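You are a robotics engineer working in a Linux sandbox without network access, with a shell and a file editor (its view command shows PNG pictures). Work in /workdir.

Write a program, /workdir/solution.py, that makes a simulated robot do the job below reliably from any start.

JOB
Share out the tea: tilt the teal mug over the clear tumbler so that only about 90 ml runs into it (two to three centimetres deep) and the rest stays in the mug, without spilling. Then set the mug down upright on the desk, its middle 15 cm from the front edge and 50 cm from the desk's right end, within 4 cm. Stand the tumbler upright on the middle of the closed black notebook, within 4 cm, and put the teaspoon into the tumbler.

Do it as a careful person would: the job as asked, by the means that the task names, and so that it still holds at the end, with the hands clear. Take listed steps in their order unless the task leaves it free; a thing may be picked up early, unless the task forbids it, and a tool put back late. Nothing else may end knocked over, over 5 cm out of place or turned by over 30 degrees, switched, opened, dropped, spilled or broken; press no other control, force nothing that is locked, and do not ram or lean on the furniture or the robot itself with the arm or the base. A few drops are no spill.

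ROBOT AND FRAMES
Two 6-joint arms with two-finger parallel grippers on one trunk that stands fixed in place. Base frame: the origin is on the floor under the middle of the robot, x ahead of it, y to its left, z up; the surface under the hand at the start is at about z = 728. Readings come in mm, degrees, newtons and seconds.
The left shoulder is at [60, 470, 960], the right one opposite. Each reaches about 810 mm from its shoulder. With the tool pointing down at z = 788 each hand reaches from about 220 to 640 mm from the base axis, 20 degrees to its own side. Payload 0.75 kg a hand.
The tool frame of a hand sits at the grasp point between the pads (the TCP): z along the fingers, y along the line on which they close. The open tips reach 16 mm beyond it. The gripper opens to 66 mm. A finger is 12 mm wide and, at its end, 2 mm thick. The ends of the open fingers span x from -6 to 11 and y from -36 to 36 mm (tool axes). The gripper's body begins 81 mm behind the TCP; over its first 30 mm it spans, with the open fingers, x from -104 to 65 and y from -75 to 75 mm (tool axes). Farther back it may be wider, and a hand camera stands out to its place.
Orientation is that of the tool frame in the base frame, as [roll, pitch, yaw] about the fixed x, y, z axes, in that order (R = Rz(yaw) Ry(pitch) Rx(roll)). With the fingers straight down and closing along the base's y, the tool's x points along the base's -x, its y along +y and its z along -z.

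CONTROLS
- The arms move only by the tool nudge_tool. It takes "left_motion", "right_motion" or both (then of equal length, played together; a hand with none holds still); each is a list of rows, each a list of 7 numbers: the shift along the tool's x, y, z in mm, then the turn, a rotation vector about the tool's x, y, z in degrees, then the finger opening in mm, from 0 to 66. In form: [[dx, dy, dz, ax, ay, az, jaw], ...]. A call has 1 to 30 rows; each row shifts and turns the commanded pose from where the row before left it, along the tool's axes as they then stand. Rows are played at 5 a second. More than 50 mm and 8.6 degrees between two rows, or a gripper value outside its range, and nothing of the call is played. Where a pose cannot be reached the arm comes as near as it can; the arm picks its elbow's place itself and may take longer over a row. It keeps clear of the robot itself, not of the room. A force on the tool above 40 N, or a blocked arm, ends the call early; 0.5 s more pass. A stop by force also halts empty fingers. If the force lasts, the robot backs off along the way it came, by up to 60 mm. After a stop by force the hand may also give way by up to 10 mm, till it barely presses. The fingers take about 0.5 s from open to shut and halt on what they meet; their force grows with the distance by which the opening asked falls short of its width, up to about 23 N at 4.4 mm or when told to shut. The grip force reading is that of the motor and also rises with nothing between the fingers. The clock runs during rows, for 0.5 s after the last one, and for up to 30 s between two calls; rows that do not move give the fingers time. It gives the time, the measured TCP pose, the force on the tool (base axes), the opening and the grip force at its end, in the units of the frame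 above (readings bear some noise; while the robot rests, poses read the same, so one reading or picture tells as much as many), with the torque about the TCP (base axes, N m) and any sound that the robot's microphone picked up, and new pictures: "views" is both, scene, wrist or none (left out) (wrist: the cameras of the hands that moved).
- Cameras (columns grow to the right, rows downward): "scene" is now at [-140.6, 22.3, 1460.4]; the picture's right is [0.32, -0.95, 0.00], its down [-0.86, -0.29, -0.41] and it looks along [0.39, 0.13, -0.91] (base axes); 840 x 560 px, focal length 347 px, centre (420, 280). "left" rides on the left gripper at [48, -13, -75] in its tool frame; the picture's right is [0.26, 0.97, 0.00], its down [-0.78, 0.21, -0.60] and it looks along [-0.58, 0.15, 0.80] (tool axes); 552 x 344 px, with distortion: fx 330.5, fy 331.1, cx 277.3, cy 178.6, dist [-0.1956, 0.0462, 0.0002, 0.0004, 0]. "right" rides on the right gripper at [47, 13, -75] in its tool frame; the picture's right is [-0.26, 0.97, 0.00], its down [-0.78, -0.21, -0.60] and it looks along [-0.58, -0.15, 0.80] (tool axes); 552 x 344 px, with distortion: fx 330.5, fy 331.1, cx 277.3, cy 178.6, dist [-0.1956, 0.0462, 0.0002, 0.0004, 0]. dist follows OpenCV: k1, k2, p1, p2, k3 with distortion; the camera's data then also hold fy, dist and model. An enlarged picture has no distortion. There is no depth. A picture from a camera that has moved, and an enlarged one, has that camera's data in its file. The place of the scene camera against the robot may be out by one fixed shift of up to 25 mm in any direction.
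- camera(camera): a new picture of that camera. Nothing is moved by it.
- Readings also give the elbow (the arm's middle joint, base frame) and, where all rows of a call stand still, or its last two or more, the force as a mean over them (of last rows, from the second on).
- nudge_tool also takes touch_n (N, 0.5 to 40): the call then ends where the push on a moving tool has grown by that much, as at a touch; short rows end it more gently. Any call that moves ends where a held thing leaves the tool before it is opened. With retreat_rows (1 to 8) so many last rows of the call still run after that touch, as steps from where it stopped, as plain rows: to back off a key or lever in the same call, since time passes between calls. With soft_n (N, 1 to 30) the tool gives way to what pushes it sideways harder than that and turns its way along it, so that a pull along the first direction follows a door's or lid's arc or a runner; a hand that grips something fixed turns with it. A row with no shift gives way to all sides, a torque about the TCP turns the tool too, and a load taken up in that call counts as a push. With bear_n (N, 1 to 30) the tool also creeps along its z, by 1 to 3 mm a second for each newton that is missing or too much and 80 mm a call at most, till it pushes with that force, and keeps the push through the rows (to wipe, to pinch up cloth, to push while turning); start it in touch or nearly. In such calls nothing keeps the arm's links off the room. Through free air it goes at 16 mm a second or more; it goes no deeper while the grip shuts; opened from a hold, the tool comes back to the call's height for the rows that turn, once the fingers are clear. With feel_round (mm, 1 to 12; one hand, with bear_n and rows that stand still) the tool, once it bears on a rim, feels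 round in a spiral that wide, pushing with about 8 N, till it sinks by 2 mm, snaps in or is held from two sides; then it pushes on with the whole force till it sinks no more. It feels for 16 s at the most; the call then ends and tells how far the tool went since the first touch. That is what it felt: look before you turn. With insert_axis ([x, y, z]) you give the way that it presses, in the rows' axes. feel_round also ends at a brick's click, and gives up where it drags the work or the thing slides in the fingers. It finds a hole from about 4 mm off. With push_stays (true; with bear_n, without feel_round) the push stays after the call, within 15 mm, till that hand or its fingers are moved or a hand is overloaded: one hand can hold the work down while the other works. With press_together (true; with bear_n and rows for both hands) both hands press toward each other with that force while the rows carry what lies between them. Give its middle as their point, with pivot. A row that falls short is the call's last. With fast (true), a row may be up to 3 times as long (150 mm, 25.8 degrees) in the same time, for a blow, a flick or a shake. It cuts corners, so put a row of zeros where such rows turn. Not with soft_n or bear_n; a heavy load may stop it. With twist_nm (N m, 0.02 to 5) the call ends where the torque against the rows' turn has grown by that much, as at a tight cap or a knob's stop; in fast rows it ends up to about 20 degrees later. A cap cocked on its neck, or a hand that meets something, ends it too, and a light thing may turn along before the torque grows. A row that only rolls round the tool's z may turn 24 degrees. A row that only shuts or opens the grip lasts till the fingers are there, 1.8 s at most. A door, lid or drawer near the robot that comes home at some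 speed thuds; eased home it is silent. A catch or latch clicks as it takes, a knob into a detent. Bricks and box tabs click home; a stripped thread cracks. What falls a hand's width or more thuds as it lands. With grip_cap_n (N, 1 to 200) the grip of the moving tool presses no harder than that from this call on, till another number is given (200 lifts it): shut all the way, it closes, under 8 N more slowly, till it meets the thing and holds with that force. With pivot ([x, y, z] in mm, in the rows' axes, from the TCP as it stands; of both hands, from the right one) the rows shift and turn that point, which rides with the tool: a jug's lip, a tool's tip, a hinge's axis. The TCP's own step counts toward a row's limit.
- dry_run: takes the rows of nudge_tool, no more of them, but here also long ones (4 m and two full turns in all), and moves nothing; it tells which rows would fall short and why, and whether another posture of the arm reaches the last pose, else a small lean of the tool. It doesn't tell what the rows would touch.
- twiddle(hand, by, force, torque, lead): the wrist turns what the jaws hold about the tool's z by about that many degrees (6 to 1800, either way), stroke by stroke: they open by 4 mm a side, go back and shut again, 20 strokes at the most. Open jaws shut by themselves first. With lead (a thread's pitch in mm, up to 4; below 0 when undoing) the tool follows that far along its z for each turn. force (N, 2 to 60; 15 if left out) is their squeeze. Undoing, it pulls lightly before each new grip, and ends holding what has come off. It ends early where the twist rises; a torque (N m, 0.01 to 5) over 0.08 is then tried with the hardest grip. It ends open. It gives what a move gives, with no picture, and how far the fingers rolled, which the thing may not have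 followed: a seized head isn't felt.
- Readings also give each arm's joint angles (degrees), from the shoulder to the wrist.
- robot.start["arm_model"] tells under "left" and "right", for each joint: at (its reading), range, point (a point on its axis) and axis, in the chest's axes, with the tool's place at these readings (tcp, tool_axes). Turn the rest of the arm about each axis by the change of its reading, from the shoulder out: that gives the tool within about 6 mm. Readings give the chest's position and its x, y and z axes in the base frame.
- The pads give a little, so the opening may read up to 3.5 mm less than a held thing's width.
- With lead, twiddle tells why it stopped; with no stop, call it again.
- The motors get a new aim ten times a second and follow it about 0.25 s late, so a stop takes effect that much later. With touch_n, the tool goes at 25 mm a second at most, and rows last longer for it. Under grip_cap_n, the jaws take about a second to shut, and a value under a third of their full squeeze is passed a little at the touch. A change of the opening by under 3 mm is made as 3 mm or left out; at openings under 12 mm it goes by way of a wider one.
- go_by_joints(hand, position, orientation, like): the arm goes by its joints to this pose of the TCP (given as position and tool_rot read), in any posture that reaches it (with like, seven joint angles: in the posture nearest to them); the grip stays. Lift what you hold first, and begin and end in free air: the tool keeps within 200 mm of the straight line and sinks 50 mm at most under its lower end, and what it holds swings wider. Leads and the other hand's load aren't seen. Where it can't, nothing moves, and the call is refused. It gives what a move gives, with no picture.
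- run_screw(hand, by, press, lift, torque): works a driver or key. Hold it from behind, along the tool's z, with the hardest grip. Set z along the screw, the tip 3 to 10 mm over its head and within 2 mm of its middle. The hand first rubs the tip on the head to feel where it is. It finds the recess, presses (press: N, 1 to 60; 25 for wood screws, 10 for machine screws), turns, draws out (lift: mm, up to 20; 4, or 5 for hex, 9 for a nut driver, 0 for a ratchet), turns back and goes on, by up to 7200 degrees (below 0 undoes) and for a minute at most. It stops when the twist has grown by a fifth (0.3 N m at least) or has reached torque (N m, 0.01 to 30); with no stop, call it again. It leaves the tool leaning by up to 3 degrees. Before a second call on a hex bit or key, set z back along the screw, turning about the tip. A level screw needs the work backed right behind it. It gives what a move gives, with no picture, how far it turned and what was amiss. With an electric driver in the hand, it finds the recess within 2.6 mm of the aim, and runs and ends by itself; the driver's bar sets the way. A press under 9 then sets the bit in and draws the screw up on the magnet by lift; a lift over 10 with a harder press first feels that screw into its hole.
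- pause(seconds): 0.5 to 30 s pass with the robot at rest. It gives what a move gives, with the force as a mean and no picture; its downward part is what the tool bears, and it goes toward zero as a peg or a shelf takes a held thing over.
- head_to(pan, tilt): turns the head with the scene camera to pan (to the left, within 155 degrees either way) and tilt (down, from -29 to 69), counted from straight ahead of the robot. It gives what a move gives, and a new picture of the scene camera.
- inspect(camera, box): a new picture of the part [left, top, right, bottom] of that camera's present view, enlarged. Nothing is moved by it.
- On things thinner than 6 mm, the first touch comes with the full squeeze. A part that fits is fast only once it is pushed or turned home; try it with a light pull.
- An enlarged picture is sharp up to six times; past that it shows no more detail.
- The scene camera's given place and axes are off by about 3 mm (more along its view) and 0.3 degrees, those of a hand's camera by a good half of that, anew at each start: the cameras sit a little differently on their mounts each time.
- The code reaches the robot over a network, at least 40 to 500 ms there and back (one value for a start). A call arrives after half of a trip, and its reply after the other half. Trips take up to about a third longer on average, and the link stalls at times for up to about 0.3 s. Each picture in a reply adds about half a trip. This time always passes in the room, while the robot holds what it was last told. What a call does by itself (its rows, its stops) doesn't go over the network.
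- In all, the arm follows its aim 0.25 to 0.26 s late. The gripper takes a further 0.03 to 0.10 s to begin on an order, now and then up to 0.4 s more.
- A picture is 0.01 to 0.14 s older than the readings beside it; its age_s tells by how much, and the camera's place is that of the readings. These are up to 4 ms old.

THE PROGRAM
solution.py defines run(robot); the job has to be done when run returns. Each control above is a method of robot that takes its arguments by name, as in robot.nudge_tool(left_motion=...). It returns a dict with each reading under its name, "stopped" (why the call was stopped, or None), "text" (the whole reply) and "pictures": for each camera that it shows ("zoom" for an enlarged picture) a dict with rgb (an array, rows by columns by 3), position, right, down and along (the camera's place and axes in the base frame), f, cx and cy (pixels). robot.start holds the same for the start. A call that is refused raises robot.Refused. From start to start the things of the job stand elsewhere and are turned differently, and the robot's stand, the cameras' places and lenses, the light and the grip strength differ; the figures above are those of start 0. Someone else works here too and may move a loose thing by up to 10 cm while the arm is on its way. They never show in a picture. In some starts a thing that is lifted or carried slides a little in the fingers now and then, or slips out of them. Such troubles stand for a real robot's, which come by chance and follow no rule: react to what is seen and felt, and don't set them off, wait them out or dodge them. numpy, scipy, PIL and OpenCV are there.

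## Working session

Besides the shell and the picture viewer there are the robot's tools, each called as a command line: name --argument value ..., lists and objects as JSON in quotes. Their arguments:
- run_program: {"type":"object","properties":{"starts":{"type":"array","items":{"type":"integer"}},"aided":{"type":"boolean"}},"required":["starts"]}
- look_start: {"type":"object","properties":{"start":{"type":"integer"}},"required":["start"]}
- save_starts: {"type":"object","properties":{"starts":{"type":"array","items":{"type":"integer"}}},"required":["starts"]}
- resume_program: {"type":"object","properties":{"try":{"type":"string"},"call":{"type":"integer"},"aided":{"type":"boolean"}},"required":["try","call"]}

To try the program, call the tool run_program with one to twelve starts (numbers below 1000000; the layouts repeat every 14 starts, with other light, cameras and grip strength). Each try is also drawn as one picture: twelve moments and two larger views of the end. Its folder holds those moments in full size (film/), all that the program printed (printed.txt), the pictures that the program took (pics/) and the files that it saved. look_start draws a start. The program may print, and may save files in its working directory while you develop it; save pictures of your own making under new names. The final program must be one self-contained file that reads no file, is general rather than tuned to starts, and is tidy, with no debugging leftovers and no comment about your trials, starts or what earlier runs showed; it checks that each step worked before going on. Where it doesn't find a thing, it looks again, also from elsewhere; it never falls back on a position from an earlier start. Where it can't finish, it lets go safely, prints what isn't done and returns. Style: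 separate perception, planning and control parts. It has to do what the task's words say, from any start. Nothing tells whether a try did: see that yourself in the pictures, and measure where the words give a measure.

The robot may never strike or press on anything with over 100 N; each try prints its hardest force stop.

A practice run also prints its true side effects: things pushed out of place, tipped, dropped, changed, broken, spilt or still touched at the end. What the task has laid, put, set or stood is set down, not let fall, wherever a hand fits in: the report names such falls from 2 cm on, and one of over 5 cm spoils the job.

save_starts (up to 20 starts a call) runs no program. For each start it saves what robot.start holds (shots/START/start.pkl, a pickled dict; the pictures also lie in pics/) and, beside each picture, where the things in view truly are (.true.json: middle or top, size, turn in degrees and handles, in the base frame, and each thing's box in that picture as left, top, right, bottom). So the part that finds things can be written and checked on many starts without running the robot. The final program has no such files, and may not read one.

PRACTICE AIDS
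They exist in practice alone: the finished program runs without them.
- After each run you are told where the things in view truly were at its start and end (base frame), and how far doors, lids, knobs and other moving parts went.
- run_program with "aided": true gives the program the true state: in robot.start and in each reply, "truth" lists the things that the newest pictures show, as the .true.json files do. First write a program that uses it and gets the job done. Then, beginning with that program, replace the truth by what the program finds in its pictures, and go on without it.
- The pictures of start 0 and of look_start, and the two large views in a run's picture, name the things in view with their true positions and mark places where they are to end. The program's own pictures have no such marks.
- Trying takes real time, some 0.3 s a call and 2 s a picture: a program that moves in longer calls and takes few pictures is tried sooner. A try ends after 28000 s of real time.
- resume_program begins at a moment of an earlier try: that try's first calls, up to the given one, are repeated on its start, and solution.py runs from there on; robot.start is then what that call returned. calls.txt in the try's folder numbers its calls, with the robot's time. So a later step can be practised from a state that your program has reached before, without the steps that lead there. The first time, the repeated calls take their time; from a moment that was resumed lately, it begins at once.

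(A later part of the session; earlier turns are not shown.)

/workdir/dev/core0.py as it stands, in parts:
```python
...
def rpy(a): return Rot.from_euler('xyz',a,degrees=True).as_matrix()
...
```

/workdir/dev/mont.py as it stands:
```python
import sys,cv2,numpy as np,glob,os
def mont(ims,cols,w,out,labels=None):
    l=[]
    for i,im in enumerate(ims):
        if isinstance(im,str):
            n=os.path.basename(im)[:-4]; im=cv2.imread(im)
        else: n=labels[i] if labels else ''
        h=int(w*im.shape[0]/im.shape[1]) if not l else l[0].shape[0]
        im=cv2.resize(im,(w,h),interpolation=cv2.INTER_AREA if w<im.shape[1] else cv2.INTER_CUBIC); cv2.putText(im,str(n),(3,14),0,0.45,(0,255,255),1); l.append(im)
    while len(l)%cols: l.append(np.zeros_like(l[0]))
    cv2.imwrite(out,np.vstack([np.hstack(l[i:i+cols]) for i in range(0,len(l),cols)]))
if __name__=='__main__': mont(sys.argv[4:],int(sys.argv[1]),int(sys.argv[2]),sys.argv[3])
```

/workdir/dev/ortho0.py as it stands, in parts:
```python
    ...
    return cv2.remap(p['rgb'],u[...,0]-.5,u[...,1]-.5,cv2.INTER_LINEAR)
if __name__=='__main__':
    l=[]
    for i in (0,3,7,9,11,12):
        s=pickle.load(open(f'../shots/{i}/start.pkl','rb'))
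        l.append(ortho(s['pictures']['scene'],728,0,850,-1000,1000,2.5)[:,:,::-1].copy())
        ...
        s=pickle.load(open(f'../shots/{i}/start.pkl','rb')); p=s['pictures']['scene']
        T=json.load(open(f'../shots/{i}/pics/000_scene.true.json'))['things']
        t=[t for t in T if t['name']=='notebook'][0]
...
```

run_program --starts '[3,4,5,7,8,9]' --aided true

```text
start 3: the program ran to its end; ended at 52 s after 20 calls; force stops 0; side effects: none; picture: runs/009_start3/film.png
truly, at the start (base frame, mm): mug middle [407.0, -176.0, 775.0], turned 176.0 degrees; tumbler middle [445.0, -37.0, 774.0], turned 7.0 degrees; desk front top [385.0, -100.0, 728.0], turned -90.0 degrees; notebook middle [378.0, 135.0, 734.0], turned 93.0 degrees; teaspoon middle [452.0, 296.0, 735.0], turned -56.0 degrees
truly, at the end (base frame, mm): mug middle [407.0, -176.0, 775.0], turned 176.0 degrees; tumbler middle [445.0, -37.0, 774.0], turned 7.0 degrees; desk front top [385.0, -100.0, 728.0], turned -90.0 degrees; notebook middle [378.0, 135.0, 734.0], turned 93.0 degrees; teaspoon middle [452.0, 296.0, 735.0], turned -56.0 degrees; ctrl key middle [577.0, 258.0, 736.0], slid to -0.0 (shut 0.0, open 2.0); opt key middle [577.0, 235.0, 736.0], slid to -0.0 (shut 0.0, open 2.0); shift key middle [595.0, 251.0, 738.0], slid to -0.0 (shut 0.0, open 2.0); alt key middle [578.0, 212.0, 736.0], slid to -0.0 (shut 0.0, open 2.0); z key middle [596.0, 223.0, 738.0], slid to -0.0 (shut 0.0, open 2.0); caps key middle [614.0, 256.0, 739.0], slid to -0.0 (shut 0.0, open 2.0); x key middle [596.0, 205.0, 738.0], slid to -0.0 (shut 0.0, open 2.0); a key middle [614.0, 232.0, 739.0], slid to -0.0 (shut 0.0, open 2.0); c key middle [597.0, 187.0, 738.0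], slid to -0.0 (shut 0.0, open 2.0); s key middle [615.0, 214.0, 739.0], slid to -0.0 (shut 0.0, open 2.0); tab key middle [632.0, 259.0, 741.0], slid to -0.0 (shut 0.0, open 2.0)
truly, parts that move: right speaker power switch turns from -11 (shut) to 11 (open) degrees: -11 at the start, -11 to -11 on the way, -11 at the end; left speaker power switch turns from -11 (shut) to 11 (open) degrees: -11 at the start, -11 to -11 on the way, -11 at the end; monitor power button slides from 0 (shut) to 2 (open) mm: -0 at the start, -0 to -0 on the way, -0 at the end; enter key slides from 0 (shut) to 2 (open) mm: -0 at the start, -0 to -0 on the way, -0 at the end; keypad point key slides from 0 (shut) to 2 (open) mm: -0 at the start, -0 to -0 on the way, -0 at the end; keypad equals key slides from 0 (shut) to 2 (open) mm: -0 at the start, -0 to -0 on the way, -0 at the end; keypad three key slides from 0 (shut) to 2 (open) mm: -0 at the start, -0 to -0 on the way, -0 at the end; keypad zero key slides from 0 (shut) to 2 (open) mm: -0 at the start, -0 to -0 on the way, -0 at the end
[ 12. -23. 115.   0.  88.  -0.] [ 17. -22. 114.   0.  88.  -0.] [  37.   23.   71.   -0.   86. -130.] [39. 24. 80.  0. 75. 20.] [48. 39. 52.  0. 89. 80.] [48. 43. 59.  0. 78. 90.] [ 17. -22. 114.   0.  88.  -0.] [ 24.  14. 103.  -0.  63.  -0.] [ 24.  25. 106.  -0.  49. -40.]

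start 4: the program ran to its end; ended at 51 s after 20 calls; force stops 0; side effects: none; picture: runs/009_start4/film.png
truly, at the start (base frame, mm): mug middle [366.0, -262.0, 775.0], turned -95.0 degrees; tumbler middle [286.0, -134.0, 774.0], turned 113.0 degrees; desk front top [335.0, -100.0, 728.0], turned -90.0 degrees; notebook middle [387.0, 112.0, 734.0], turned -180.0 degrees; teaspoon middle [308.0, 350.0, 735.0], turned -27.0 degrees; memory card middle [496.0, -168.0, 729.0], turned -78.0 degrees; monitor power button middle [671.0, -215.0, 868.0], slid to -0.0 (shut 0.0, open 2.0); altgr key middle [530.0, 73.0, 736.0], slid to -0.0 (shut 0.0, open 2.0); menu key middle [531.0, 50.0, 736.0], slid to -0.0 (shut 0.0, open 2.0); space bar middle [529.0, 143.0, 736.0], slid to -0.0 (shut 0.0, open 2.0); enter key middle [534.0, -110.0, 736.0], slid to -0.0 (shut 0.0, open 2.0); right ctrl key middle [531.0, 27.0, 736.0], slid to -0.0 (shut 0.0, open 2.0); comma key middle [549.0, 99.0, 738.0], slid to -0.0 (shut 0.0, open 2.0); point key middle [549.0, 82.0, 738.0], slid to -0.0 (shut 0.0, open 2.0); m key middle [548.0, 117.0, 738.0], slid to -0.0 (shut 0.0, open 2.0); slash key middle [549.0, 64.0, 738.0], slid to -0.0 (shut 0.0, open 2.0)
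truly, at the end (base frame, mm): mug middle [366.0, -262.0, 775.0], turned -95.0 degrees; tumbler middle [286.0, -134.0, 774.0], turned 113.0 degrees; desk front top [335.0, -100.0, 728.0], turned -90.0 degrees; notebook middle [387.0, 112.0, 734.0], turned -180.0 degrees; teaspoon middle [308.0, 350.0, 735.0], turned -27.0 degrees; ctrl key middle [527.0, 258.0, 736.0], slid to -0.0 (shut 0.0, open 2.0); opt key middle [527.0, 235.0, 736.0], slid to -0.0 (shut 0.0, open 2.0); shift key middle [545.0, 251.0, 738.0], slid to -0.0 (shut 0.0, open 2.0); alt key middle [528.0, 213.0, 736.0], slid to -0.0 (shut 0.0, open 2.0); z key middle [546.0, 223.0, 738.0], slid to -0.0 (shut 0.0, open 2.0); caps key middle [564.0, 256.0, 739.0], slid to -0.0 (shut 0.0, open 2.0); x key middle [546.0, 205.0, 738.0], slid to -0.0 (shut 0.0, open 2.0); a key middle [564.0, 232.0, 739.0], slid to -0.0 (shut 0.0, open 2.0); tab key middle [582.0, 259.0, 741.0], slid to -0.0 (shut 0.0, open 2.0); c key middle [547.0, 187.0, 738.0], slid to -0.0 (shut 0.0, open 2.0); s key middle [565.0, 214.0, 739.0], slid to -0.0 (shut 0.0, open 2.0)
truly, parts that move: monitor power button slides from 0 (shut) to 2 (open) mm: -0 at the start, -0 to -0 on the way, -0 at the end; altgr key slides from 0 (shut) to 2 (open) mm: -0 at the start, -0 to -0 on the way, -0 at the end; menu key slides from 0 (shut) to 2 (open) mm: -0 at the start, -0 to -0 on the way, -0 at the end; space bar slides from 0 (shut) to 2 (open) mm: -0 at the start, -0 to -0 on the way, -0 at the end; enter key slides from 0 (shut) to 2 (open) mm: -0 at the start, -0 to -0 on the way, -0 at the end; right ctrl key slides from 0 (shut) to 2 (open) mm: -0 at the start, -0 to -0 on the way, -0 at the end; comma key slides from 0 (shut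) to 2 (open) mm: -0 at the start, -0 to -0 on the way, -0 at the end; point key slides from 0 (shut) to 2 (open) mm: -0 at the start, -0 to -0 on the way, -0 at the end
[ 12. -23. 115.  -0.  88.  -0.] [ 17. -22. 114.  -0.  88.  -0.] [  34.    6.   95.   -0.   79. -130.] [ 36.   9. 104.   0.  68.  20.] [ 56.   4. 107.   0.  69.  80.] [ 56.  11. 112.   0.  56.  90.] [ 17. -22. 114.  -0.  88.  -0.] [ 26. -12. 136.   0.  56.  -0.] [ 26.   4. 140.  -0.  35. -40.]

start 5: the program ran to its end; ended at 51 s after 20 calls; force stops 0; side effects: none; picture: runs/009_start5/film.png
truly, at the start (base frame, mm): mug middle [446.0, -212.0, 775.0], turned 86.0 degrees; tumbler middle [338.0, -93.0, 774.0], turned -162.0 degrees; desk front top [385.0, -100.0, 728.0], turned -90.0 degrees; notebook middle [360.0, 96.0, 734.0], turned -82.0 degrees; teaspoon middle [289.0, 328.0, 735.0], turned -66.0 degrees; memory card middle [546.0, -168.0, 729.0], turned -78.0 degrees; monitor power button middle [721.0, -215.0, 868.0], slid to -0.0 (shut 0.0, open 2.0); wireless mouse middle [645.0, -338.0, 752.0], turned -104.0 degrees; usb stick middle [629.0, -172.0, 732.0], turned -105.0 degrees; right speaker power switch middle [720.0, -483.0, 1109.0], turned to -11.0 degrees (shut -11.0, open 11.0); mouse pad middle [630.0, -346.0, 729.0], turned -98.0 degrees; keypad zero key middle [583.0, -65.0, 736.0], slid to -0.0 (shut 0.0, open 2.0); left mouse button middle [677.0, -330.0, 762.0], slid to -0.0 (shut 0.0, open 1.0); right mouse button middle [670.0, -360.0, 762.0], slid to -0.0 (shut 0.0, open 1.0); input one release tab middle [751.0, -310.0, 857.0], turned to -0.0 degrees (shut 0.0, open 30.0); input one gain knob middle [746.0, -330.0, 849.0], turned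 to 0.0 degrees (shut 0.0, open 270.0)
truly, at the end (base frame, mm): mug middle [446.0, -212.0, 775.0], turned 86.0 degrees; tumbler middle [338.0, -93.0, 774.0], turned -162.0 degrees; desk front top [385.0, -100.0, 728.0], turned -90.0 degrees; notebook middle [360.0, 96.0, 734.0], turned -82.0 degrees; teaspoon middle [289.0, 328.0, 735.0], turned -66.0 degrees; ctrl key middle [577.0, 258.0, 736.0], slid to -0.0 (shut 0.0, open 2.0); opt key middle [577.0, 235.0, 736.0], slid to -0.0 (shut 0.0, open 2.0); alt key middle [578.0, 213.0, 736.0], slid to -0.0 (shut 0.0, open 2.0); shift key middle [595.0, 251.0, 738.0], slid to -0.0 (shut 0.0, open 2.0); z key middle [596.0, 223.0, 738.0], slid to -0.0 (shut 0.0, open 2.0); x key middle [596.0, 205.0, 738.0], slid to -0.0 (shut 0.0, open 2.0); caps key middle [614.0, 256.0, 739.0], slid to -0.0 (shut 0.0, open 2.0); c key middle [597.0, 187.0, 738.0], slid to -0.0 (shut 0.0, open 2.0); a key middle [614.0, 232.0, 739.0], slid to -0.0 (shut 0.0, open 2.0); space bar middle [579.0, 143.0, 736.0], slid to -0.0 (shut 0.0, open 2.0); s key middle [615.0, 214.0, 739.0], slid to -0.0 (shut 0.0, open 2.0)
truly, parts that move: monitor power button slides from 0 (shut) to 2 (open) mm: -0 at the start, -0 to -0 on the way, -0 at the end; right speaker power switch turns from -11 (shut) to 11 (open) degrees: -11 at the start, -11 to -11 on the way, -11 at the end; keypad zero key slides from 0 (shut) to 2 (open) mm: -0 at the start, -0 to -0 on the way, -0 at the end; left mouse button slides from 0 (shut) to 1 (open) mm: -0 at the start, -0 to -0 on the way, -0 at the end; right mouse button slides from 0 (shut) to 1 (open) mm: -0 at the start, -0 to -0 on the way, -0 at the end; input one release tab turns from 0 (shut) to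 30 (open) degrees: -0 at the start, -0 to -0 on the way, -0 at the end; input one gain knob turns from 0 (shut) to 270 (open) degrees: 0 at the start, 0 to 0 on the way, 0 at the end; left speaker power switch turns from -11 (shut) to 11 (open) degrees: -11 at the start, -11 to -11 on the way, -11 at the end
[ 12. -23. 115.   0.  88.  -0.] [ 17. -22. 114.   0.  88.  -0.] [  30.   20.   76.   -0.   84. -130.] [32. 21. 85.  0. 74. 20.] [54. 15. 91.  0. 74. 80.] [54. 22. 97.  0. 62. 90.] [ 17. -22. 114.   0.  88.  -0.] [ 32. -13. 137.   0.  56.  -0.] [ 32.   4. 142.  -0.  35. -40.]

start 7: the program ran to its end; ended at 51 s after 20 calls; force stops 0; side effects: none; picture: runs/009_start7/film.png
truly, at the start (base frame, mm): mug middle [301.0, -261.0, 775.0], turned 163.0 degrees; tumbler middle [352.0, -41.0, 774.0], turned -109.0 degrees; desk front top [285.0, -100.0, 728.0], turned -90.0 degrees; notebook middle [269.0, 124.0, 734.0], turned -86.0 degrees; teaspoon middle [351.0, 269.0, 735.0], turned -7.0 degrees; monitor screen middle [659.0, 80.0, 1051.0], turned to -0.0 degrees (shut 0.0, open 12.0); altgr key middle [480.0, 74.0, 736.0], slid to -0.0 (shut 0.0, open 2.0); menu key middle [481.0, 50.0, 736.0], slid to -0.0 (shut 0.0, open 2.0); right ctrl key middle [481.0, 27.0, 736.0], slid to -0.0 (shut 0.0, open 2.0); space bar middle [479.0, 143.0, 736.0], slid to -0.0 (shut 0.0, open 2.0); point key middle [499.0, 82.0, 738.0], slid to -0.0 (shut 0.0, open 2.0); comma key middle [499.0, 99.0, 738.0], slid to -0.0 (shut 0.0, open 2.0); slash key middle [499.0, 64.0, 738.0], slid to -0.0 (shut 0.0, open 2.0); m key middle [498.0, 117.0, 738.0], slid to -0.0 (shut 0.0, open 2.0); left key middle [482.0, 1.0, 736.0], slid to -0.0 (shut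 0.0, open 2.0); right shift key middle [500.0, 36.0, 738.0], slid to -0.0 (shut 0.0, open 2.0)
truly, at the end (base frame, mm): mug middle [301.0, -261.0, 775.0], turned 163.0 degrees; tumbler middle [352.0, -41.0, 774.0], turned -109.0 degrees; desk front top [285.0, -100.0, 728.0], turned -90.0 degrees; notebook middle [269.0, 124.0, 734.0], turned -86.0 degrees; teaspoon middle [351.0, 269.0, 735.0], turned -7.0 degrees; ctrl key middle [477.0, 258.0, 736.0], slid to -0.0 (shut 0.0, open 2.0); opt key middle [477.0, 235.0, 736.0], slid to -0.0 (shut 0.0, open 2.0); alt key middle [478.0, 213.0, 736.0], slid to -0.0 (shut 0.0, open 2.0); shift key middle [495.0, 251.0, 738.0], slid to -0.0 (shut 0.0, open 2.0); z key middle [496.0, 223.0, 738.0], slid to -0.0 (shut 0.0, open 2.0); x key middle [496.0, 205.0, 738.0], slid to -0.0 (shut 0.0, open 2.0); caps key middle [514.0, 256.0, 739.0], slid to -0.0 (shut 0.0, open 2.0); a key middle [514.0, 232.0, 739.0], slid to -0.0 (shut 0.0, open 2.0); c key middle [497.0, 187.0, 738.0], slid to -0.0 (shut 0.0, open 2.0); s key middle [515.0, 214.0, 739.0], slid to -0.0 (shut 0.0, open 2.0); v key middle [497.0, 170.0, 738.0], slid to -0.0 (shut 0.0, open 2.0)
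truly, parts that move: monitor screen turns from 0 (shut) to 12 (open) degrees: -0 at the start, -0 to -0 on the way, -0 at the end; altgr key slides from 0 (shut) to 2 (open) mm: -0 at the start, -0 to -0 on the way, -0 at the end; menu key slides from 0 (shut) to 2 (open) mm: -0 at the start, -0 to -0 on the way, -0 at the end; right ctrl key slides from 0 (shut) to 2 (open) mm: -0 at the start, -0 to -0 on the way, -0 at the end; space bar slides from 0 (shut) to 2 (open) mm: -0 at the start, -0 to -0 on the way, -0 at the end; point key slides from 0 (shut) to 2 (open) mm: -0 at the start, -0 to -0 on the way, -0 at the end; comma key slides from 0 (shut) to 2 (open) mm: -0 at the start, -0 to -0 on the way, -0 at the end; slash key slides from 0 (shut) to 2 (open) mm: -0 at the start, -0 to -0 on the way, -0 at the end
[ 12. -23. 115.  -0.  88.  -0.] [ 17. -22. 114.   0.  88.  -0.] [  36.   -4.  107.   -0.   76. -130.] [ 38.  -0. 115.   0.  65.  20.] [56. 25. 76.  0. 79. 80.] [56. 30. 82.  0. 68. 90.] [ 17. -22. 114.   0.  88.  -0.] [ 35.   2. 120.  -0.  58.  -0.] [ 35.  15. 124.  -0.  42. -40.]

start 8: the program ran to its end; ended at 48 s after 20 calls; force stops 0; side effects: none; picture: runs/009_start8/film.png
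truly, at the start (base frame, mm): mug middle [450.0, -170.0, 775.0], turned -28.0 degrees; tumbler middle [310.0, -145.0, 774.0], turned 45.0 degrees; desk front top [385.0, -150.0, 728.0], turned -90.0 degrees; notebook middle [423.0, 63.0, 734.0], turned 102.0 degrees; teaspoon middle [438.0, 366.0, 735.0], turned 68.0 degrees; memory card middle [546.0, -218.0, 729.0], turned -78.0 degrees; altgr key middle [580.0, 23.0, 736.0], slid to -0.0 (shut 0.0, open 2.0); space bar middle [579.0, 93.0, 736.0], slid to -0.0 (shut 0.0, open 2.0); menu key middle [581.0, 0.0, 736.0], slid to -0.0 (shut 0.0, open 2.0); right ctrl key middle [581.0, -23.0, 736.0], slid to -0.0 (shut 0.0, open 2.0)
truly, at the end (base frame, mm): mug middle [450.0, -170.0, 775.0], turned -28.0 degrees; tumbler middle [310.0, -145.0, 774.0], turned 45.0 degrees; desk front top [385.0, -150.0, 728.0], turned -90.0 degrees; notebook middle [423.0, 63.0, 734.0], turned 102.0 degrees; teaspoon middle [438.0, 366.0, 735.0], turned 68.0 degrees; ctrl key middle [577.0, 208.0, 736.0], slid to -0.0 (shut 0.0, open 2.0); opt key middle [577.0, 185.0, 736.0], slid to -0.0 (shut 0.0, open 2.0); shift key middle [595.0, 201.0, 738.0], slid to -0.0 (shut 0.0, open 2.0); caps key middle [614.0, 206.0, 739.0], slid to -0.0 (shut 0.0, open 2.0); floppy disk middle [663.0, 440.0, 730.0], turned -79.0 degrees; alt key middle [578.0, 162.0, 736.0], slid to -0.0 (shut 0.0, open 2.0); z key middle [596.0, 173.0, 738.0], slid to -0.0 (shut 0.0, open 2.0); tab key middle [632.0, 209.0, 741.0], slid to -0.0 (shut 0.0, open 2.0); a key middle [614.0, 182.0, 739.0], slid to -0.0 (shut 0.0, open 2.0); x key middle [596.0, 155.0, 738.0], slid to -0.0 (shut 0.0, open 2.0); accent key middle [651.0, 213.0, 742.0], slid to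 -0.0 (shut 0.0, open 2.0)
truly, parts that move: altgr key slides from 0 (shut) to 2 (open) mm: -0 at the start, -0 to -0 on the way, -0 at the end; space bar slides from 0 (shut) to 2 (open) mm: -0 at the start, -0 to -0 on the way, -0 at the end; menu key slides from 0 (shut) to 2 (open) mm: -0 at the start, -0 to -0 on the way, -0 at the end; right ctrl key slides from 0 (shut) to 2 (open) mm: -0 at the start, -0 to -0 on the way, -0 at the end; enter key slides from 0 (shut) to 2 (open) mm: -0 at the start, -0 to -0 on the way, -0 at the end; keypad point key slides from 0 (shut) to 2 (open) mm: -0 at the start, -0 to -0 on the way, -0 at the end; keypad zero key slides from 0 (shut) to 2 (open) mm: -0 at the start, -0 to -0 on the way, -0 at the end; keypad equals key slides from 0 (shut) to 2 (open) mm: -0 at the start, -0 to -0 on the way, -0 at the end
[ 12. -23. 115.  -0.  88.  -0.] [ 17. -22. 114.  -0.  88.  -0.] [  38.   26.   66.   -0.   88. -130.] [40. 28. 75.  0. 77. 20.] [ 52.   5. 106.   0.  70.  80.] [ 52.  12. 111.   0.  56.  90.] [ 17. -22. 114.  -0.  88.  -0.] [ 15.   8. 112.  -0.  60.  -0.] [ 15.  20. 115.  -0.  45. -40.]

start 9: the program ran to its end; ended at 49 s after 20 calls; force stops 0; side effects: none; picture: runs/009_start9/film.png
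truly, at the start (base frame, mm): mug middle [297.0, -211.0, 775.0], turned 41.0 degrees; tumbler middle [433.0, -158.0, 774.0], turned 177.0 degrees; desk front top [378.0, -95.0, 728.0], turned -135.0 degrees; notebook middle [483.0, 35.0, 734.0], turned 38.0 degrees; teaspoon middle [639.0, 270.0, 735.0], turned 128.0 degrees; right speaker power switch middle [344.0, -603.0, 1109.0], turned to -11.0 degrees (shut -11.0, open 11.0); monitor power button middle [535.0, -415.0, 868.0], slid to -0.0 (shut 0.0, open 2.0); input two release tab middle [453.0, -527.0, 857.0], turned to -0.0 degrees (shut 0.0, open 30.0); input one gain knob middle [471.0, -514.0, 849.0], turned to 0.0 degrees (shut 0.0, open 270.0); input two gain knob middle [436.0, -539.0, 849.0], turned to 0.0 degrees (shut 0.0, open 270.0); monitor mix knob middle [420.0, -550.0, 848.0], turned to 135.0 degrees (shut 0.0, open 270.0); left mouse button middle [422.0, -465.0, 762.0], slid to -0.0 (shut 0.0, open 1.0); memory card middle [444.0, -257.0, 729.0], turned -123.0 degrees; wireless mouse middle [394.0, -448.0, 752.0], turned -149.0 degrees; scroll wheel middle [409.0, -473.0, 760.0], turned to 0.0 degrees (shut 0.0, open 360.0); right mouse button middle [396.0, -481.0, 762.0], slid to -0.0 (shut 0.0, open 1.0)
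truly, at the end (base frame, mm): mug middle [297.0, -211.0, 775.0], turned 41.0 degrees; tumbler middle [433.0, -158.0, 774.0], turned 177.0 degrees; desk front top [378.0, -95.0, 728.0], turned -135.0 degrees; notebook middle [483.0, 35.0, 734.0], turned 38.0 degrees; teaspoon middle [639.0, 270.0, 735.0], turned 128.0 degrees; monitor mix knob middle [420.0, -550.0, 848.0], turned to 135.0 degrees (shut 0.0, open 270.0); main volume knob middle [362.0, -590.0, 842.0], turned to 45.0 degrees (shut 0.0, open 270.0); headphone volume knob middle [338.0, -607.0, 849.0], turned to 0.0 degrees (shut 0.0, open 270.0); input one release tab middle [489.0, -503.0, 857.0], turned to -0.0 degrees (shut 0.0, open 30.0); monitor power button middle [535.0, -415.0, 868.0], slid to -0.0 (shut 0.0, open 2.0); ctrl key middle [767.0, 22.0, 736.0], slid to -0.0 (shut 0.0, open 2.0); headphone plug middle [344.0, -615.0, 822.0], turned -145.0 degrees; opt key middle [751.0, 6.0, 736.0], slid to -0.0 (shut 0.0, open 2.0); right mouse button middle [396.0, -481.0, 762.0], slid to -0.0 (shut 0.0, open 1.0); alt key middle [735.0, -11.0, 736.0], slid to -0.0 (shut 0.0, open 2.0); scroll wheel middle [409.0, -473.0, 760.0], turned to 0.0 degrees (shut 0.0, open 360.0)
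truly, parts that move: right speaker power switch turns from -11 (shut) to 11 (open) degrees: -11 at the start, -11 to -11 on the way, -11 at the end; monitor power button slides from 0 (shut) to 2 (open) mm: -0 at the start, -0 to -0 on the way, -0 at the end; input two release tab turns from 0 (shut) to 30 (open) degrees: -0 at the start, -0 to -0 on the way, -0 at the end; input one gain knob turns from 0 (shut) to 270 (open) degrees: 0 at the start, 0 to 0 on the way, 0 at the end; input two gain knob turns from 0 (shut) to 270 (open) degrees: 0 at the start, 0 to 0 on the way, 0 at the end; monitor mix knob turns from 0 (shut) to 270 (open) degrees: 135 at the start, 135 to 135 on the way, 135 at the end; left mouse button slides from 0 (shut) to 1 (open) mm: -0 at the start, -0 to -0 on the way, -0 at the end; scroll wheel turns from 0 (shut) to 360 (open) degrees: 0 at the start, 0 to 0 on the way, 0 at the end
[ 12. -23. 115.  -0.  88.  -0.] [ 17. -22. 114.  -0.  88.  -0.] [  46.   -4.  107.   -0.   76. -130.] [ 48.   0. 115.   0.  65.  20.] [40. 18. 86.  0. 75. 80.] [40. 25. 92.  0. 64. 90.] [ 17. -22. 114.  -0.  88.  -0.] [19. 57. 29. -0. 95. -0.] [ 19.  63.  33.  -0.  84. -40.]
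```

```bash
cd /workdir/dev; cat > data.py <<'EOF'
from core0 import *
import cv2
from mont import mont
def load(n,run='009'):
    D=pickle.load(open(f'/workdir/runs/{run}_start{n}/log.pkl','rb')); P={}; k=0
    names=['mug_back','mug_near','tum_far','tum_near','sp_far','sp_near']
    for e in D['log']:
        pics=e['r'].get('pictures',{})
        if not pics: continue
        p=list(pics.values())[0]
        if e['side']=='shot': P[e['tag']]=p
        else:
            p['tool_p']=np.array(e['r'][e['side']+'_position']); p['tool_R']=rpy(e['r'][e['side']+'_tool_rot']); p['q']=np.array(e['r'][e['side']+'_joint angles'])[J]
            P[names[k]]=p; k+=1
    return P,D
def bgr(p): return p['rgb'][:,:,::-1].copy()
EOF
python3 - <<'EOF'
from data import *
l=[];lab=[]
for n in (7,9):
    P,D=load(n)
    for t in ('wide','rightwide','mug_back'): l.append(bgr(P[t])); lab.append(f'{n} {t}')
for n in (4,5):
    P,D=load(n)
    for t in ('mug_back','tum_far','sp_far'): l.append(bgr(P[t])); lab.append(f'{n} {t}')
mont(l,3,540,'/tmp/a.png',lab)
EOF
```

```text
(no output)
```

View /tmp/a.png

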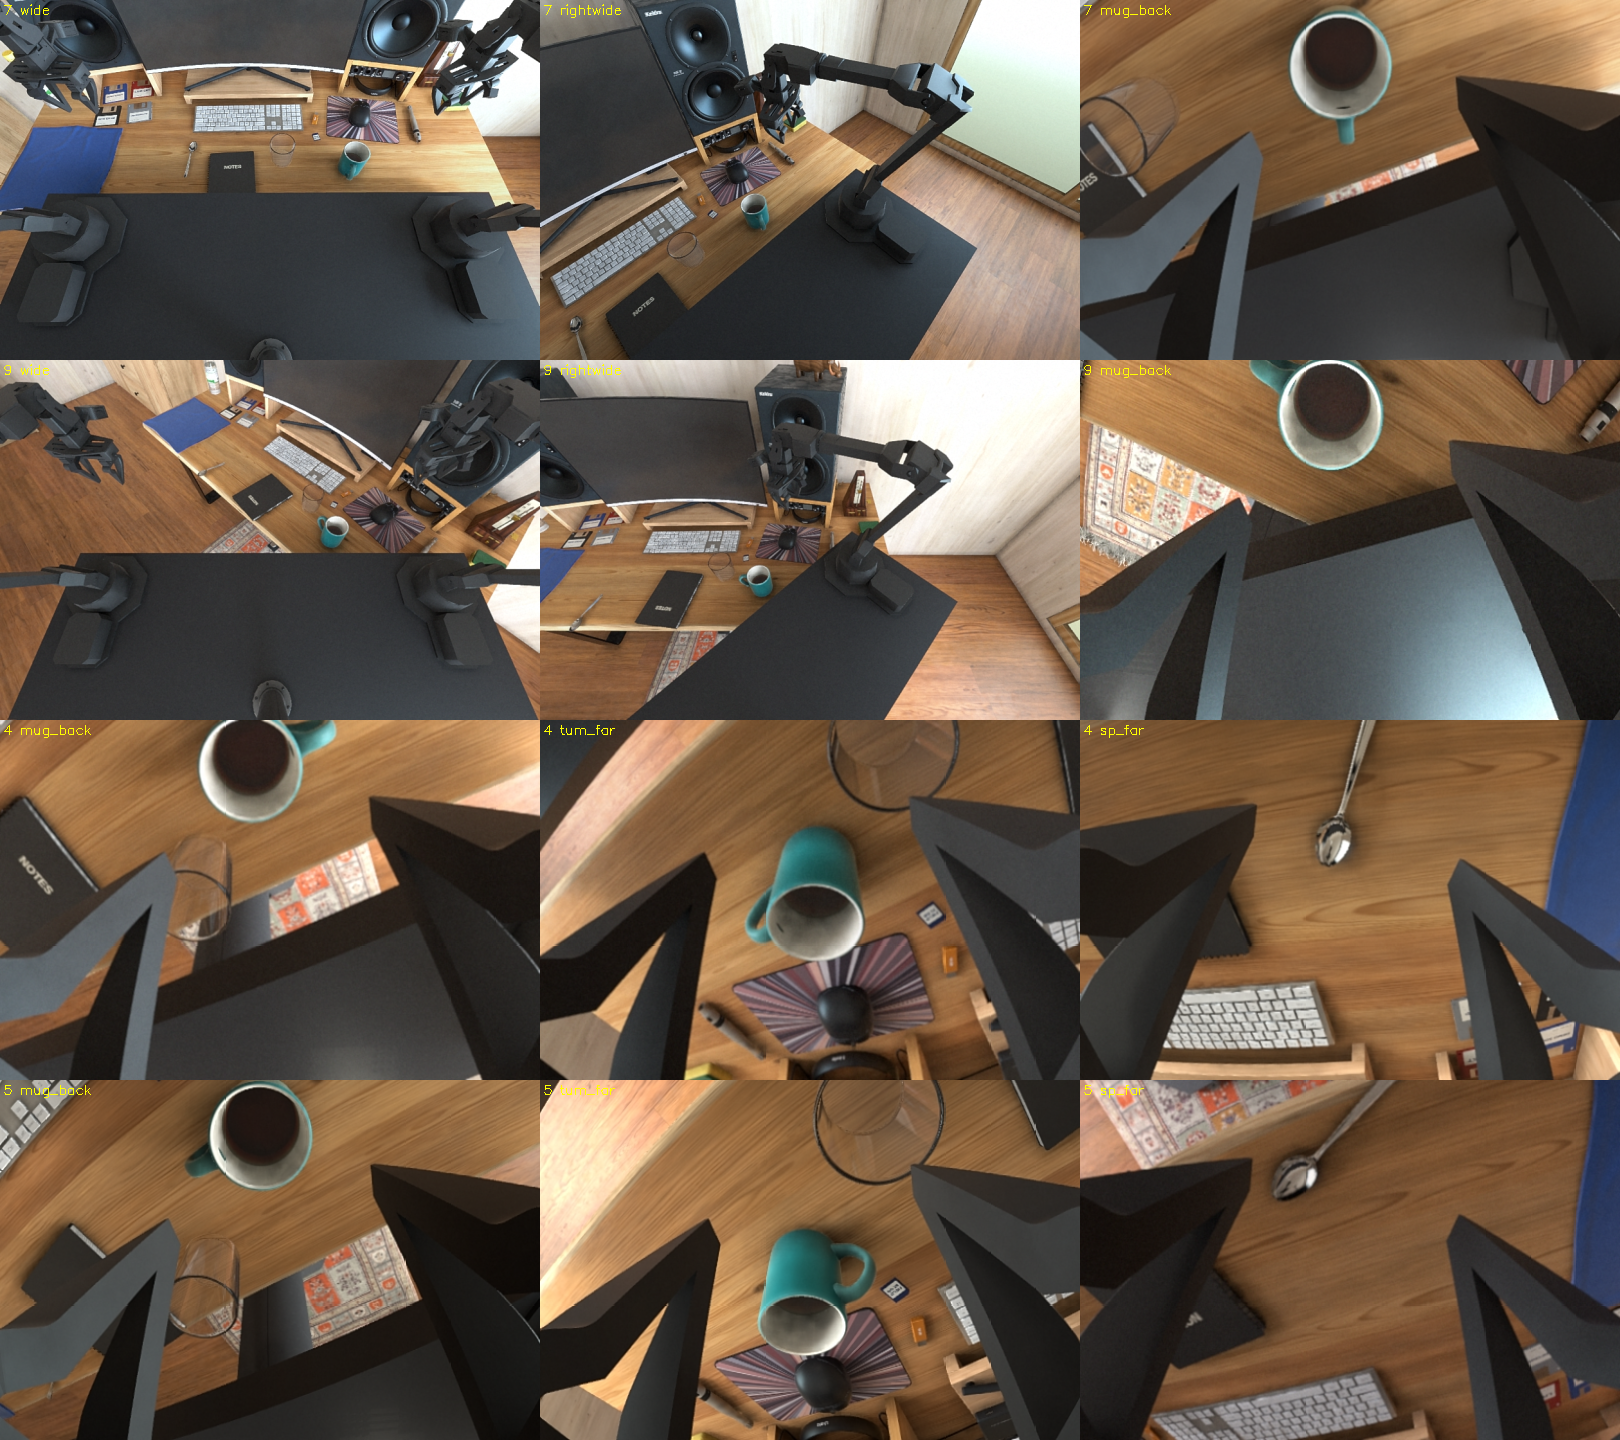

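```bash
cd /workdir/dev
cat > geom.py <<'EOF'
import cv2
import numpy as np
from scipy.optimize import least_squares
from scipy.spatial.transform import Rotation

UP = np.array([0.0, 0.0, 1.0])


def unit(v):
    v = np.asarray(v, float)
    return v / np.linalg.norm(v, axis=-1, keepdims=True)


def heading(degrees):
    """Level unit vector(s) at an angle from the base's x."""
    a = np.radians(degrees)
    return np.stack([np.cos(a), np.sin(a), np.zeros_like(a)], -1)


def bearing(v):
    return float(np.degrees(np.arctan2(v[1], v[0])))


def wrap(degrees):
    return (degrees + 180.0) % 360.0 - 180.0


def turn(vector):
    """Rotation matrix of a rotation vector in degrees."""
    return Rotation.from_rotvec(vector, degrees=True).as_matrix()


def turn_vector(matrix):
    return Rotation.from_matrix(matrix).as_rotvec(degrees=True)


def at_height(point, z):
    return np.array([point[0], point[1], z], float)


def gap(a, b):
    """Level distance between two points."""
    return float(np.hypot(a[0] - b[0], a[1] - b[1]))


def circle(centre, axis, radius, angles):
    """Points of a circle and their outward directions."""
    a = unit(np.cross([0.0, 1.0, 0.01], axis)) if abs(axis[1]) < 0.7 else unit(np.cross(axis, [1.0, 0.0, 0.01]))
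    outward = np.cos(angles)[:, None] * a + np.sin(angles)[:, None] * np.cross(axis, a)
    return centre + radius * outward, outward
EOF
cat > view.py <<'EOF'
from geom import *
class View:
    """One picture with the pose and lens of its camera."""

    def __init__(self, picture, shift=(0, 0, 0), twist=(0, 0, 0)):
        self.rgb = picture["rgb"].astype(np.float32)
        self.height, self.width = self.rgb.shape[:2]
        self.position = np.asarray(picture["position"], float) + shift
        self.axes = turn(twist) @ np.array([picture["right"], picture["down"], picture["along"]], float)
        self.focal = np.array([picture["f"], picture.get("fy", picture["f"])])
        self.centre = np.array([picture["cx"], picture["cy"]]) - 0.5
        self.k1, self.k2 = picture["dist"][:2] if "dist" in picture else (0.0, 0.0)

    def project(self, points):
        local = (points - self.position) @ self.axes.T
        flat = local[..., :2] / np.maximum(local[..., 2:], 1e-3)
        r2 = np.minimum((flat ** 2).sum(-1, keepdims=True), 2.0)
        return flat * (1 + self.k1 * r2 + self.k2 * r2 ** 2) * self.focal + self.centre

    def on_plane(self, pixels, z):
        """Where the rays of these pixels meet the level plane at height z."""
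        bent = (np.asarray(pixels, float) - self.centre) / self.focal
        flat = bent
        for _ in range(8):
            r2 = (flat ** 2).sum(-1, keepdims=True)
            flat = bent / (1 + self.k1 * r2 + self.k2 * r2 ** 2)
        ray = flat @ self.axes[:2] + self.axes[2]
        return self.position + ray * (z - self.position[2]) / ray[..., 2:]

    def scale(self, point):
        """Pixels per millimetre at a point."""
        return self.focal[0] / ((point - self.position) @ self.axes[2])

    def shows(self, pixels, margin=1):
        return ((pixels >= margin) & (pixels <= [self.width - 1 - margin, self.height - 1 - margin])).all(-1)


def sample(image, pixels):
    pixels = np.clip(pixels, -1e4, 1e4).astype(np.float32)
    if pixels.ndim == 2:
        return sample(image, pixels[None])[0]
    return cv2.remap(image, pixels[..., 0], pixels[..., 1], cv2.INTER_LINEAR, borderMode=cv2.BORDER_REPLICATE)
EOF
cat > plat0.py <<'EOF'
from view import *
import pickle,json
from data import load
def edges(v):
    lum=np.log(v.rgb.max(-1)+10)
    out=[]
    for a,b,n in (([165,-560,833],[165,560,833],[1,0,0]),([-180,600,833],[150,600,833],[0,1,0]),([-180,-600,833],[150,-600,833],[0,-1,0]),([-230,-560,833],[-230,560,833],[-1,0,0])):
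        P=np.linspace(a,b,80); t=np.arange(-50,50.1,0.5); X=P[:,None]+t[None,:,None]*np.array(n)
        u=v.project(X); ok=v.shows(u).all(1)
        if ok.sum()<15: out.append(np.nan); continue
        s=sample(lum,u)[ok]; g=s[:,6:]-s[:,:-6]; k=g.argmax(1); pos=t[k+3][g.max(1)>0.4]
        out.append(np.median(pos)+np.dot(a,n))
    return out
np.set_printoptions(precision=1,suppress=True,linewidth=200)
A=[]
for i in list(range(17))+[23,28,37,51,1009]:
    s=pickle.load(open(f'../shots/{i}/start.pkl','rb')); A.append(edges(View(s['pictures']['scene'])))
A=np.array(A); print(A.T); print(np.nanmean(A,0),np.nanstd(A,0))
for n in (3,4,5,7,8,9): print(n,np.array(edges(View(load(n)[0]['wide']))))
EOF
python3 plat0.py
```

```text
[[176.8 162.  175.5 165.5 164.  180.5 172.5 164.5 153.5 159.5 152.8 166.5 167.  169.  185.5 170.  179.5 163.5 157.5 181.  174.  180. ]
 [592.  620.2 599.  577.  596.5 602.5 604.5 598.5 602.5   nan 586.  581.  596.5 583.5 605.5 596.5 589.5 582.5   nan   nan 574.5 597.5]
 [  nan 579.8   nan 598.5   nan   nan 595.8   nan   nan 598.    nan 598.5 583.    nan 586.5 589.5   nan 599.5 605.8 591.  589.5   nan]
 [236.    nan   nan 241.    nan   nan   nan 251.    nan 250.    nan 242.    nan   nan   nan 242.    nan 245.5   nan 226.5 232.5   nan]]
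[169.1 594.  592.9 240.7] [ 9.  11.1  7.3  7.5]
3 [167.  578.  597.5 240.5]
4 [163.5 595.  581.    nan]
5 [180.  599.5 583.    nan]
7 [165.5 599.  595.    nan]
8 [153.5   nan   nan   nan]
9 [160.  585.5 599.    nan]
```

```bash
cd /workdir/dev; cat > plat1.py <<'EOF'
from view import *
import pickle,json,io,contextlib
with contextlib.redirect_stdout(io.StringIO()):
    from plat0 import edges
def truecam(p,T):
    C=[];B=[]
    for t in T:
        if 'box' in t and t.get('tilt')==0 and min(t['box'])>1 and t['box'][2]<838:
            s=np.array(t['size'])/2; a=t['yaw']
            C.append([np.array(t['centre'])+i*s[0]*heading(a)+j*s[1]*heading(a+90)+k*s[2]*UP for i in(-1,1) for j in(-1,1) for k in(-1,1)]); B.append(t['box'])
    C=np.array(C);B=np.array(B)
    def f(x):
        u=View(p,x[:3],x[3:]).project(C)+0.5
        return np.r_[(np.c_[u.min(1),u.max(1)]-B).ravel()/0.4,x[:3]/20,x[3:]/0.2]
    r=least_squares(f,np.zeros(6),loss='soft_l1'); return r.x,np.abs(r.fun[:-6]).mean()*.4
if __name__=='__main__':
  A=[]
  for i in list(range(17))+[23,28,37,51,1009]:
    s=pickle.load(open(f'../shots/{i}/start.pkl','rb')); p=s['pictures']['scene']
    x,e=truecam(p,json.load(open(f'../shots/{i}/pics/000_scene.true.json'))['things'])
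    A.append(edges(View(p,x[:3],x[3:])))
    if i<10: print(i,x,round(e,2),np.array(A[-1]))
  A=np.array(A); print(np.nanmean(A,0),np.nanstd(A,0))
EOF
python3 plat1.py
```

```text
0 [-22.    3.3  40.2  -0.1  -0.2  -0.6] 4.34 [175.  631.8 635.5 260. ]
1 [  1.8 -14.4  25.4  -0.    0.2  -0.1] 2.44 [175.5 618.5 611.5   nan]
2 [-18.8 -11.9  40.8   0.1  -0.1  -0.1] 3.2 [174. 622.  nan  nan]
3 [-2.7 13.2 27.  -0.1  0.1 -0.1] 2.03 [176.  616.5 609.  247.5]
4 [-10.4  -8.8  44.6   0.    0.    0. ] 2.92 [173.  627.5   nan   nan]
5 [-13.   -9.2  14.9  -0.2   0.1  -0.1] 2.79 [176.5 609.    nan   nan]
6 [-20.4 -23.   44.3   0.1   0.1   0.7] 4.05 [172.8 619.5 637.5 266.5]
7 [-14.2   1.4  24.5  -0.1   0.1  -2.9] 5.3 [155.2 646.    nan 254. ]
8 [-4.   6.6 45.5  0.1 -0.5 -0.8] 5.45 [171.  640.5   nan   nan]
9 [-11.8  19.1  45.6  -0.1  -1.    0.1] 3.94 [166.5 627.5 641.5 274. ]
[171.6 625.2 628.1 262.6] [ 4.7  8.8 10.7  9.3]
```

```bash
cd /workdir/dev; python3 - <<'EOF'
from plat1 import *
for i in (0,3):
    s=pickle.load(open(f'../shots/{i}/start.pkl','rb')); p=s['pictures']['scene']
    for t in json.load(open(f'../shots/{i}/pics/000_scene.true.json'))['things']:
        if 'box' in t:
            b=np.array(t['box'],float)
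            if t.get('tilt')==0:
                s=np.array(t['size'])/2; a=t['yaw']
                C=np.array([np.array(t['centre'])+i*s[0]*heading(a)+j*s[1]*heading(a+90)+k*s[2]*UP for i in(-1,1) for j in(-1,1) for k in(-1,1)])
                u=View(p).project(C)+.5; print(t['name'],b-np.r_[u.min(0),u.max(0)])
            else: print(t['name'],(b[:2]+b[2:])/2-View(p).project(np.array(t['centre']))-.5,end=';')
    print()
EOF
```

```text
mug [  3.6   5.7 -11.8 -10.6]
tumbler [ 9.1  7.3 -8.1 -7.6]
notebook [ 1.9  4.4 -2.5  0.2]
teaspoon [ 5.2  6.  -2.1 -1.4]
memory card [-0.3  1.9];enter key [-0.8  1.7];keypad point key [-0.4  2.4];usb stick [-1.5  2.1];keypad three key [-0.4  2.1];wireless mouse [  2.6  14.8 -14.3  -3.1]
keypad zero key [-0.   2.1];keypad plus key [-0.7  2.1];keypad six key [-0.4  1.8];
mug [ 7.4  9.4  1.9 -5.8]
tumbler [5.6 7.4 3.1 4.1]
notebook [6.2 6.5 4.2 5.2]
teaspoon [8.4 9.4 3.2 2.5]
```

```bash
cd /workdir/dev; cat > fit.py <<'EOF'
from view import *
from collections import namedtuple
Contour = namedtuple("Contour", "points outward pad image ridge")
DBG={}

def contour_pixels(view, contour):
    """Pixels of a model contour and its outward normals in the picture."""
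    pixels = view.project(contour.points)
    along = unit(np.gradient(pixels, axis=0) + 1e-9)
    normals = np.stack([along[:, 1], -along[:, 0]], 1)
    away = view.project(contour.points + contour.outward) - pixels
    normals *= np.where((normals * away).sum(1, keepdims=True) < 0, -1, 1)
    return pixels + normals * contour.pad * view.scale(contour.points)[:, None], normals


def search_edges(view, contour, reach, hidden):
    """For each contour point, the best falling edge or dark ridge along its normal."""
    pixels, normals = contour_pixels(view, contour)
    scale = float(np.median(view.scale(contour.points)))
    step = 0.5
    span = max(2, round((contour.ridge * scale if contour.ridge else 1.5) / step))
    count = int(max(reach * scale, 2.0) / step) + span
    offsets = np.arange(-count, count + 1) * step
    places = pixels[:, None] + offsets[None, :, None] * normals[:, None]
    profile = cv2.GaussianBlur(sample(contour.image, places), (0, 0), 1.2, sigmaY=0.01)
    inner, middle, outer = profile[:, :-2 * span], profile[:, span:-span], profile[:, 2 * span:]
    response = np.minimum(inner, outer) - middle if contour.ridge else inner - outer
    places, offsets = places[:, span:-span], offsets[span:-span]
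    usable = view.shows(places, 3)
    if hidden is not None:
        usable &= sample(hidden, places) < 0.5
    response = np.where(usable, response, 0.0)
    best = (response * (1 - 0.5 * (offsets / offsets[-1]) ** 2)).argmax(1)
    strength = response[np.arange(len(best)), best]
    near = np.abs(np.arange(len(offsets)) - best[:, None]) <= span
    weight = np.maximum(response - 0.6 * strength[:, None], 0) * near + 1e-9 * near
    found = (weight * offsets).sum(1) / weight.sum(1)
    return pixels + found[:, None] * normals, normals, strength, usable[:, len(offsets) // 2]


def fit_outline(view, outline, start, spread, reaches, hidden=None, least=0.12):
    start, spread = np.asarray(start, float), np.asarray(spread, float)
    params = start.copy()
    for reach in reaches:
        contours = outline(params)
        found, normals, strength, usable = map(np.concatenate, zip(*(search_edges(view, c, reach, hidden) for c in contours)))
        weight = np.clip(strength / least - 1, 0, 1) * usable
        scale = float(np.median(view.scale(contours[0].points)))
        noise = max(0.5, 0.2 * reach * scale)

        def misses(p):
            pixels = np.concatenate([contour_pixels(view, c)[0] for c in outline(p)])
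            return ((pixels - found) * normals).sum(1)

        def cost(p):
            miss = misses(p) / noise
            return np.r_[weight * np.sign(miss) * np.sqrt(np.log1p(miss ** 2)), (p - start) / spread]

        params = least_squares(cost, params, diff_step=None, x_scale=spread, max_nfev=12, method="lm").x if False else solve(misses, params, start, spread, weight, noise)
    agree = (np.abs(misses(params)) < max(1.5, 0.8 * scale)) & (weight > 0.3)
    DBG.update(found=found,agree=agree,contours=outline(params),miss=misses(params),weight=weight)
    return params, agree.sum() / max(usable.sum(), 1), usable.mean()

def solve(misses, params, start, spread, weight, noise):
    steps = np.diag(np.minimum(spread * 0.05, 0.05))
    slope = np.stack([(misses(params + s) - misses(params - s)) / (2 * s.sum()) for s in steps], 1)
    miss, change = misses(params), np.zeros(len(params))
    for _ in range(10):
        w = weight / (noise ** 2 + (miss + slope @ change) ** 2)
        normal = slope.T @ (w[:, None] * slope) + np.diag(spread ** -2.0)
        change = -np.linalg.solve(normal, slope.T @ (w * miss) + (params - start) / spread ** 2)
    return params + change

def draw(view,zoom=1):
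    im=cv2.resize(view.rgb[:,:,::-1].astype(np.uint8),None,fx=zoom,fy=zoom,interpolation=cv2.INTER_CUBIC)
    for u,a,w in zip(np.concatenate([contour_pixels(view,c)[0] for c in DBG['contours']]),DBG['agree'],DBG['weight']):
        if view.shows(u): cv2.circle(im,tuple(np.round(((u+.5)*zoom-.5)*16).astype(int)),16,(0,255,0) if a else (0,0,255),-1,cv2.LINE_AA,4)
    return im
EOF
cat > shape1.py <<'EOF'
from fit import *
from data import load,mont
np.set_printoptions(precision=2,suppress=True,linewidth=200)
ANG=np.linspace(0,2*np.pi,90,endpoint=False)
def chans(v):
    r,g,b=np.moveaxis(cv2.GaussianBlur(v.rgb,(0,0),0.7),-1,0)
    return np.log(r+15), ((g+b)/2-r)/(r+g+b+30)*3, np.log(r+g+b+30)
def mug_outline(v,c,a,ch,Rl=36.8,Rw=38.5,rho=6,H=95,dl=0.3):
    red,teal,_=ch
    P,o=circle(c-dl*a,a,Rl,ANG); out=[Contour(P,o,0,red,0)]
    e=v.position-c; e=e-(e@a)*a; d=np.linalg.norm(e); e/=d; s=np.cross(a,e); k=Rw/d
    for sg in(-1,1):
        n=k*e+sg*np.sqrt(1-k*k)*s
        out.append(Contour(c+Rw*n-np.linspace(8,H-10,25)[:,None]*a,np.tile(n,(25,1)),0,teal,0))
    t=np.linspace(-1,1,40)*np.arccos(k)
    if (v.position-c+H*a)@a<0: t=np.pi+np.linspace(-1,1,40)*np.arccos(-k)
    o=np.cos(t)[:,None]*e+np.sin(t)[:,None]*s
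    out.append(Contour(c-(H-rho)*a+(Rw-rho)*o,o-a,rho,teal,0))
    return out
if __name__=='__main__':
  ims=[]
  for n in (3,4,5,7,8,9):
    P,D=load(n); T=D['T']
    v=View(P['mug']); ch=chans(v); m=T['mug']; c=at_height(np.array(m['centre'])-19*heading(m['yaw']),823)
    # coarse: teal centroid
    yy,xx=np.nonzero(ch[1]>0.3); c0=at_height(v.on_plane([xx.mean(),yy.mean()],760),823)
    x,q,_=fit_outline(v,lambda p:mug_outline(v,c0+p[:3],UP,ch),[0,0,0],[20,20,20],[20,12,8,4,2,2])
    x,q,_=fit_outline(v,lambda p:mug_outline(v,c0+p[:3],UP,ch,Rl=p[3],Rw=p[4],rho=p[5]),[*x,36.8,38.5,6],[20,20,20,2,2,3],[2,2,2])
    ims.append(draw(v)[100:460,240:600]); s1=c-(c0+x[:3])
    v=View(P['tumbler'],s1); ch=chans(v); t=at_height(T['tumbler']['centre'],818.7)
    y,q2,_=fit_outline(v,lambda p:[Contour(*circle(t+[p[0],p[1],0],UP,p[2],ANG),0,ch[2],2.0)],[0,0,38],[20,20,2],[8,4,2,2])
    ims.append(draw(v)[100:460,240:600])
    from plat1 import edges
    print(n,s1,x[3:],round(q,2),y,round(q2,2),np.array(edges(View(P['wide'],s1))))
  mont(ims[:8],4,400,'/tmp/a.png')
EOF
python3 shape1.py
```

```text
3 [13.8  9.8  9. ] [37.6 38.1  7.6] 0.89 [ 1.2 -2.2 38.3] 0.86 [184.5 596.  596.5   nan]
4 [ 14.7 -10.9   4.7] [37.6 38.   8.2] 0.88 [ 0.7 -0.1 38.2] 0.97 [180.  588.5 596.5   nan]
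5 [-3.6 -9.6  6.8] [38.1 38.5  7. ] 0.86 [ 0.2 -1.4 38.7] 0.94 [179.  596.5 599.    nan]
7 [14.6 -5.1 -1.7] [37.7 38.2  7.8] 0.87 [-0.2 -3.3 38.6] 0.83 [179.  593.  598.5   nan]
8 [ 37.3  -1.9 -10. ] [36.9 37.6  8.6] 0.94 [ 3.5  1.2 37.6] 0.82 [186.  nan  nan  nan]
9 [21.3 -0.5 -4.7] [37.3 38.1  9.7] 0.92 [-4.6 -2.1 37.9] 0.84 [179.  580.5 595.    nan]
```

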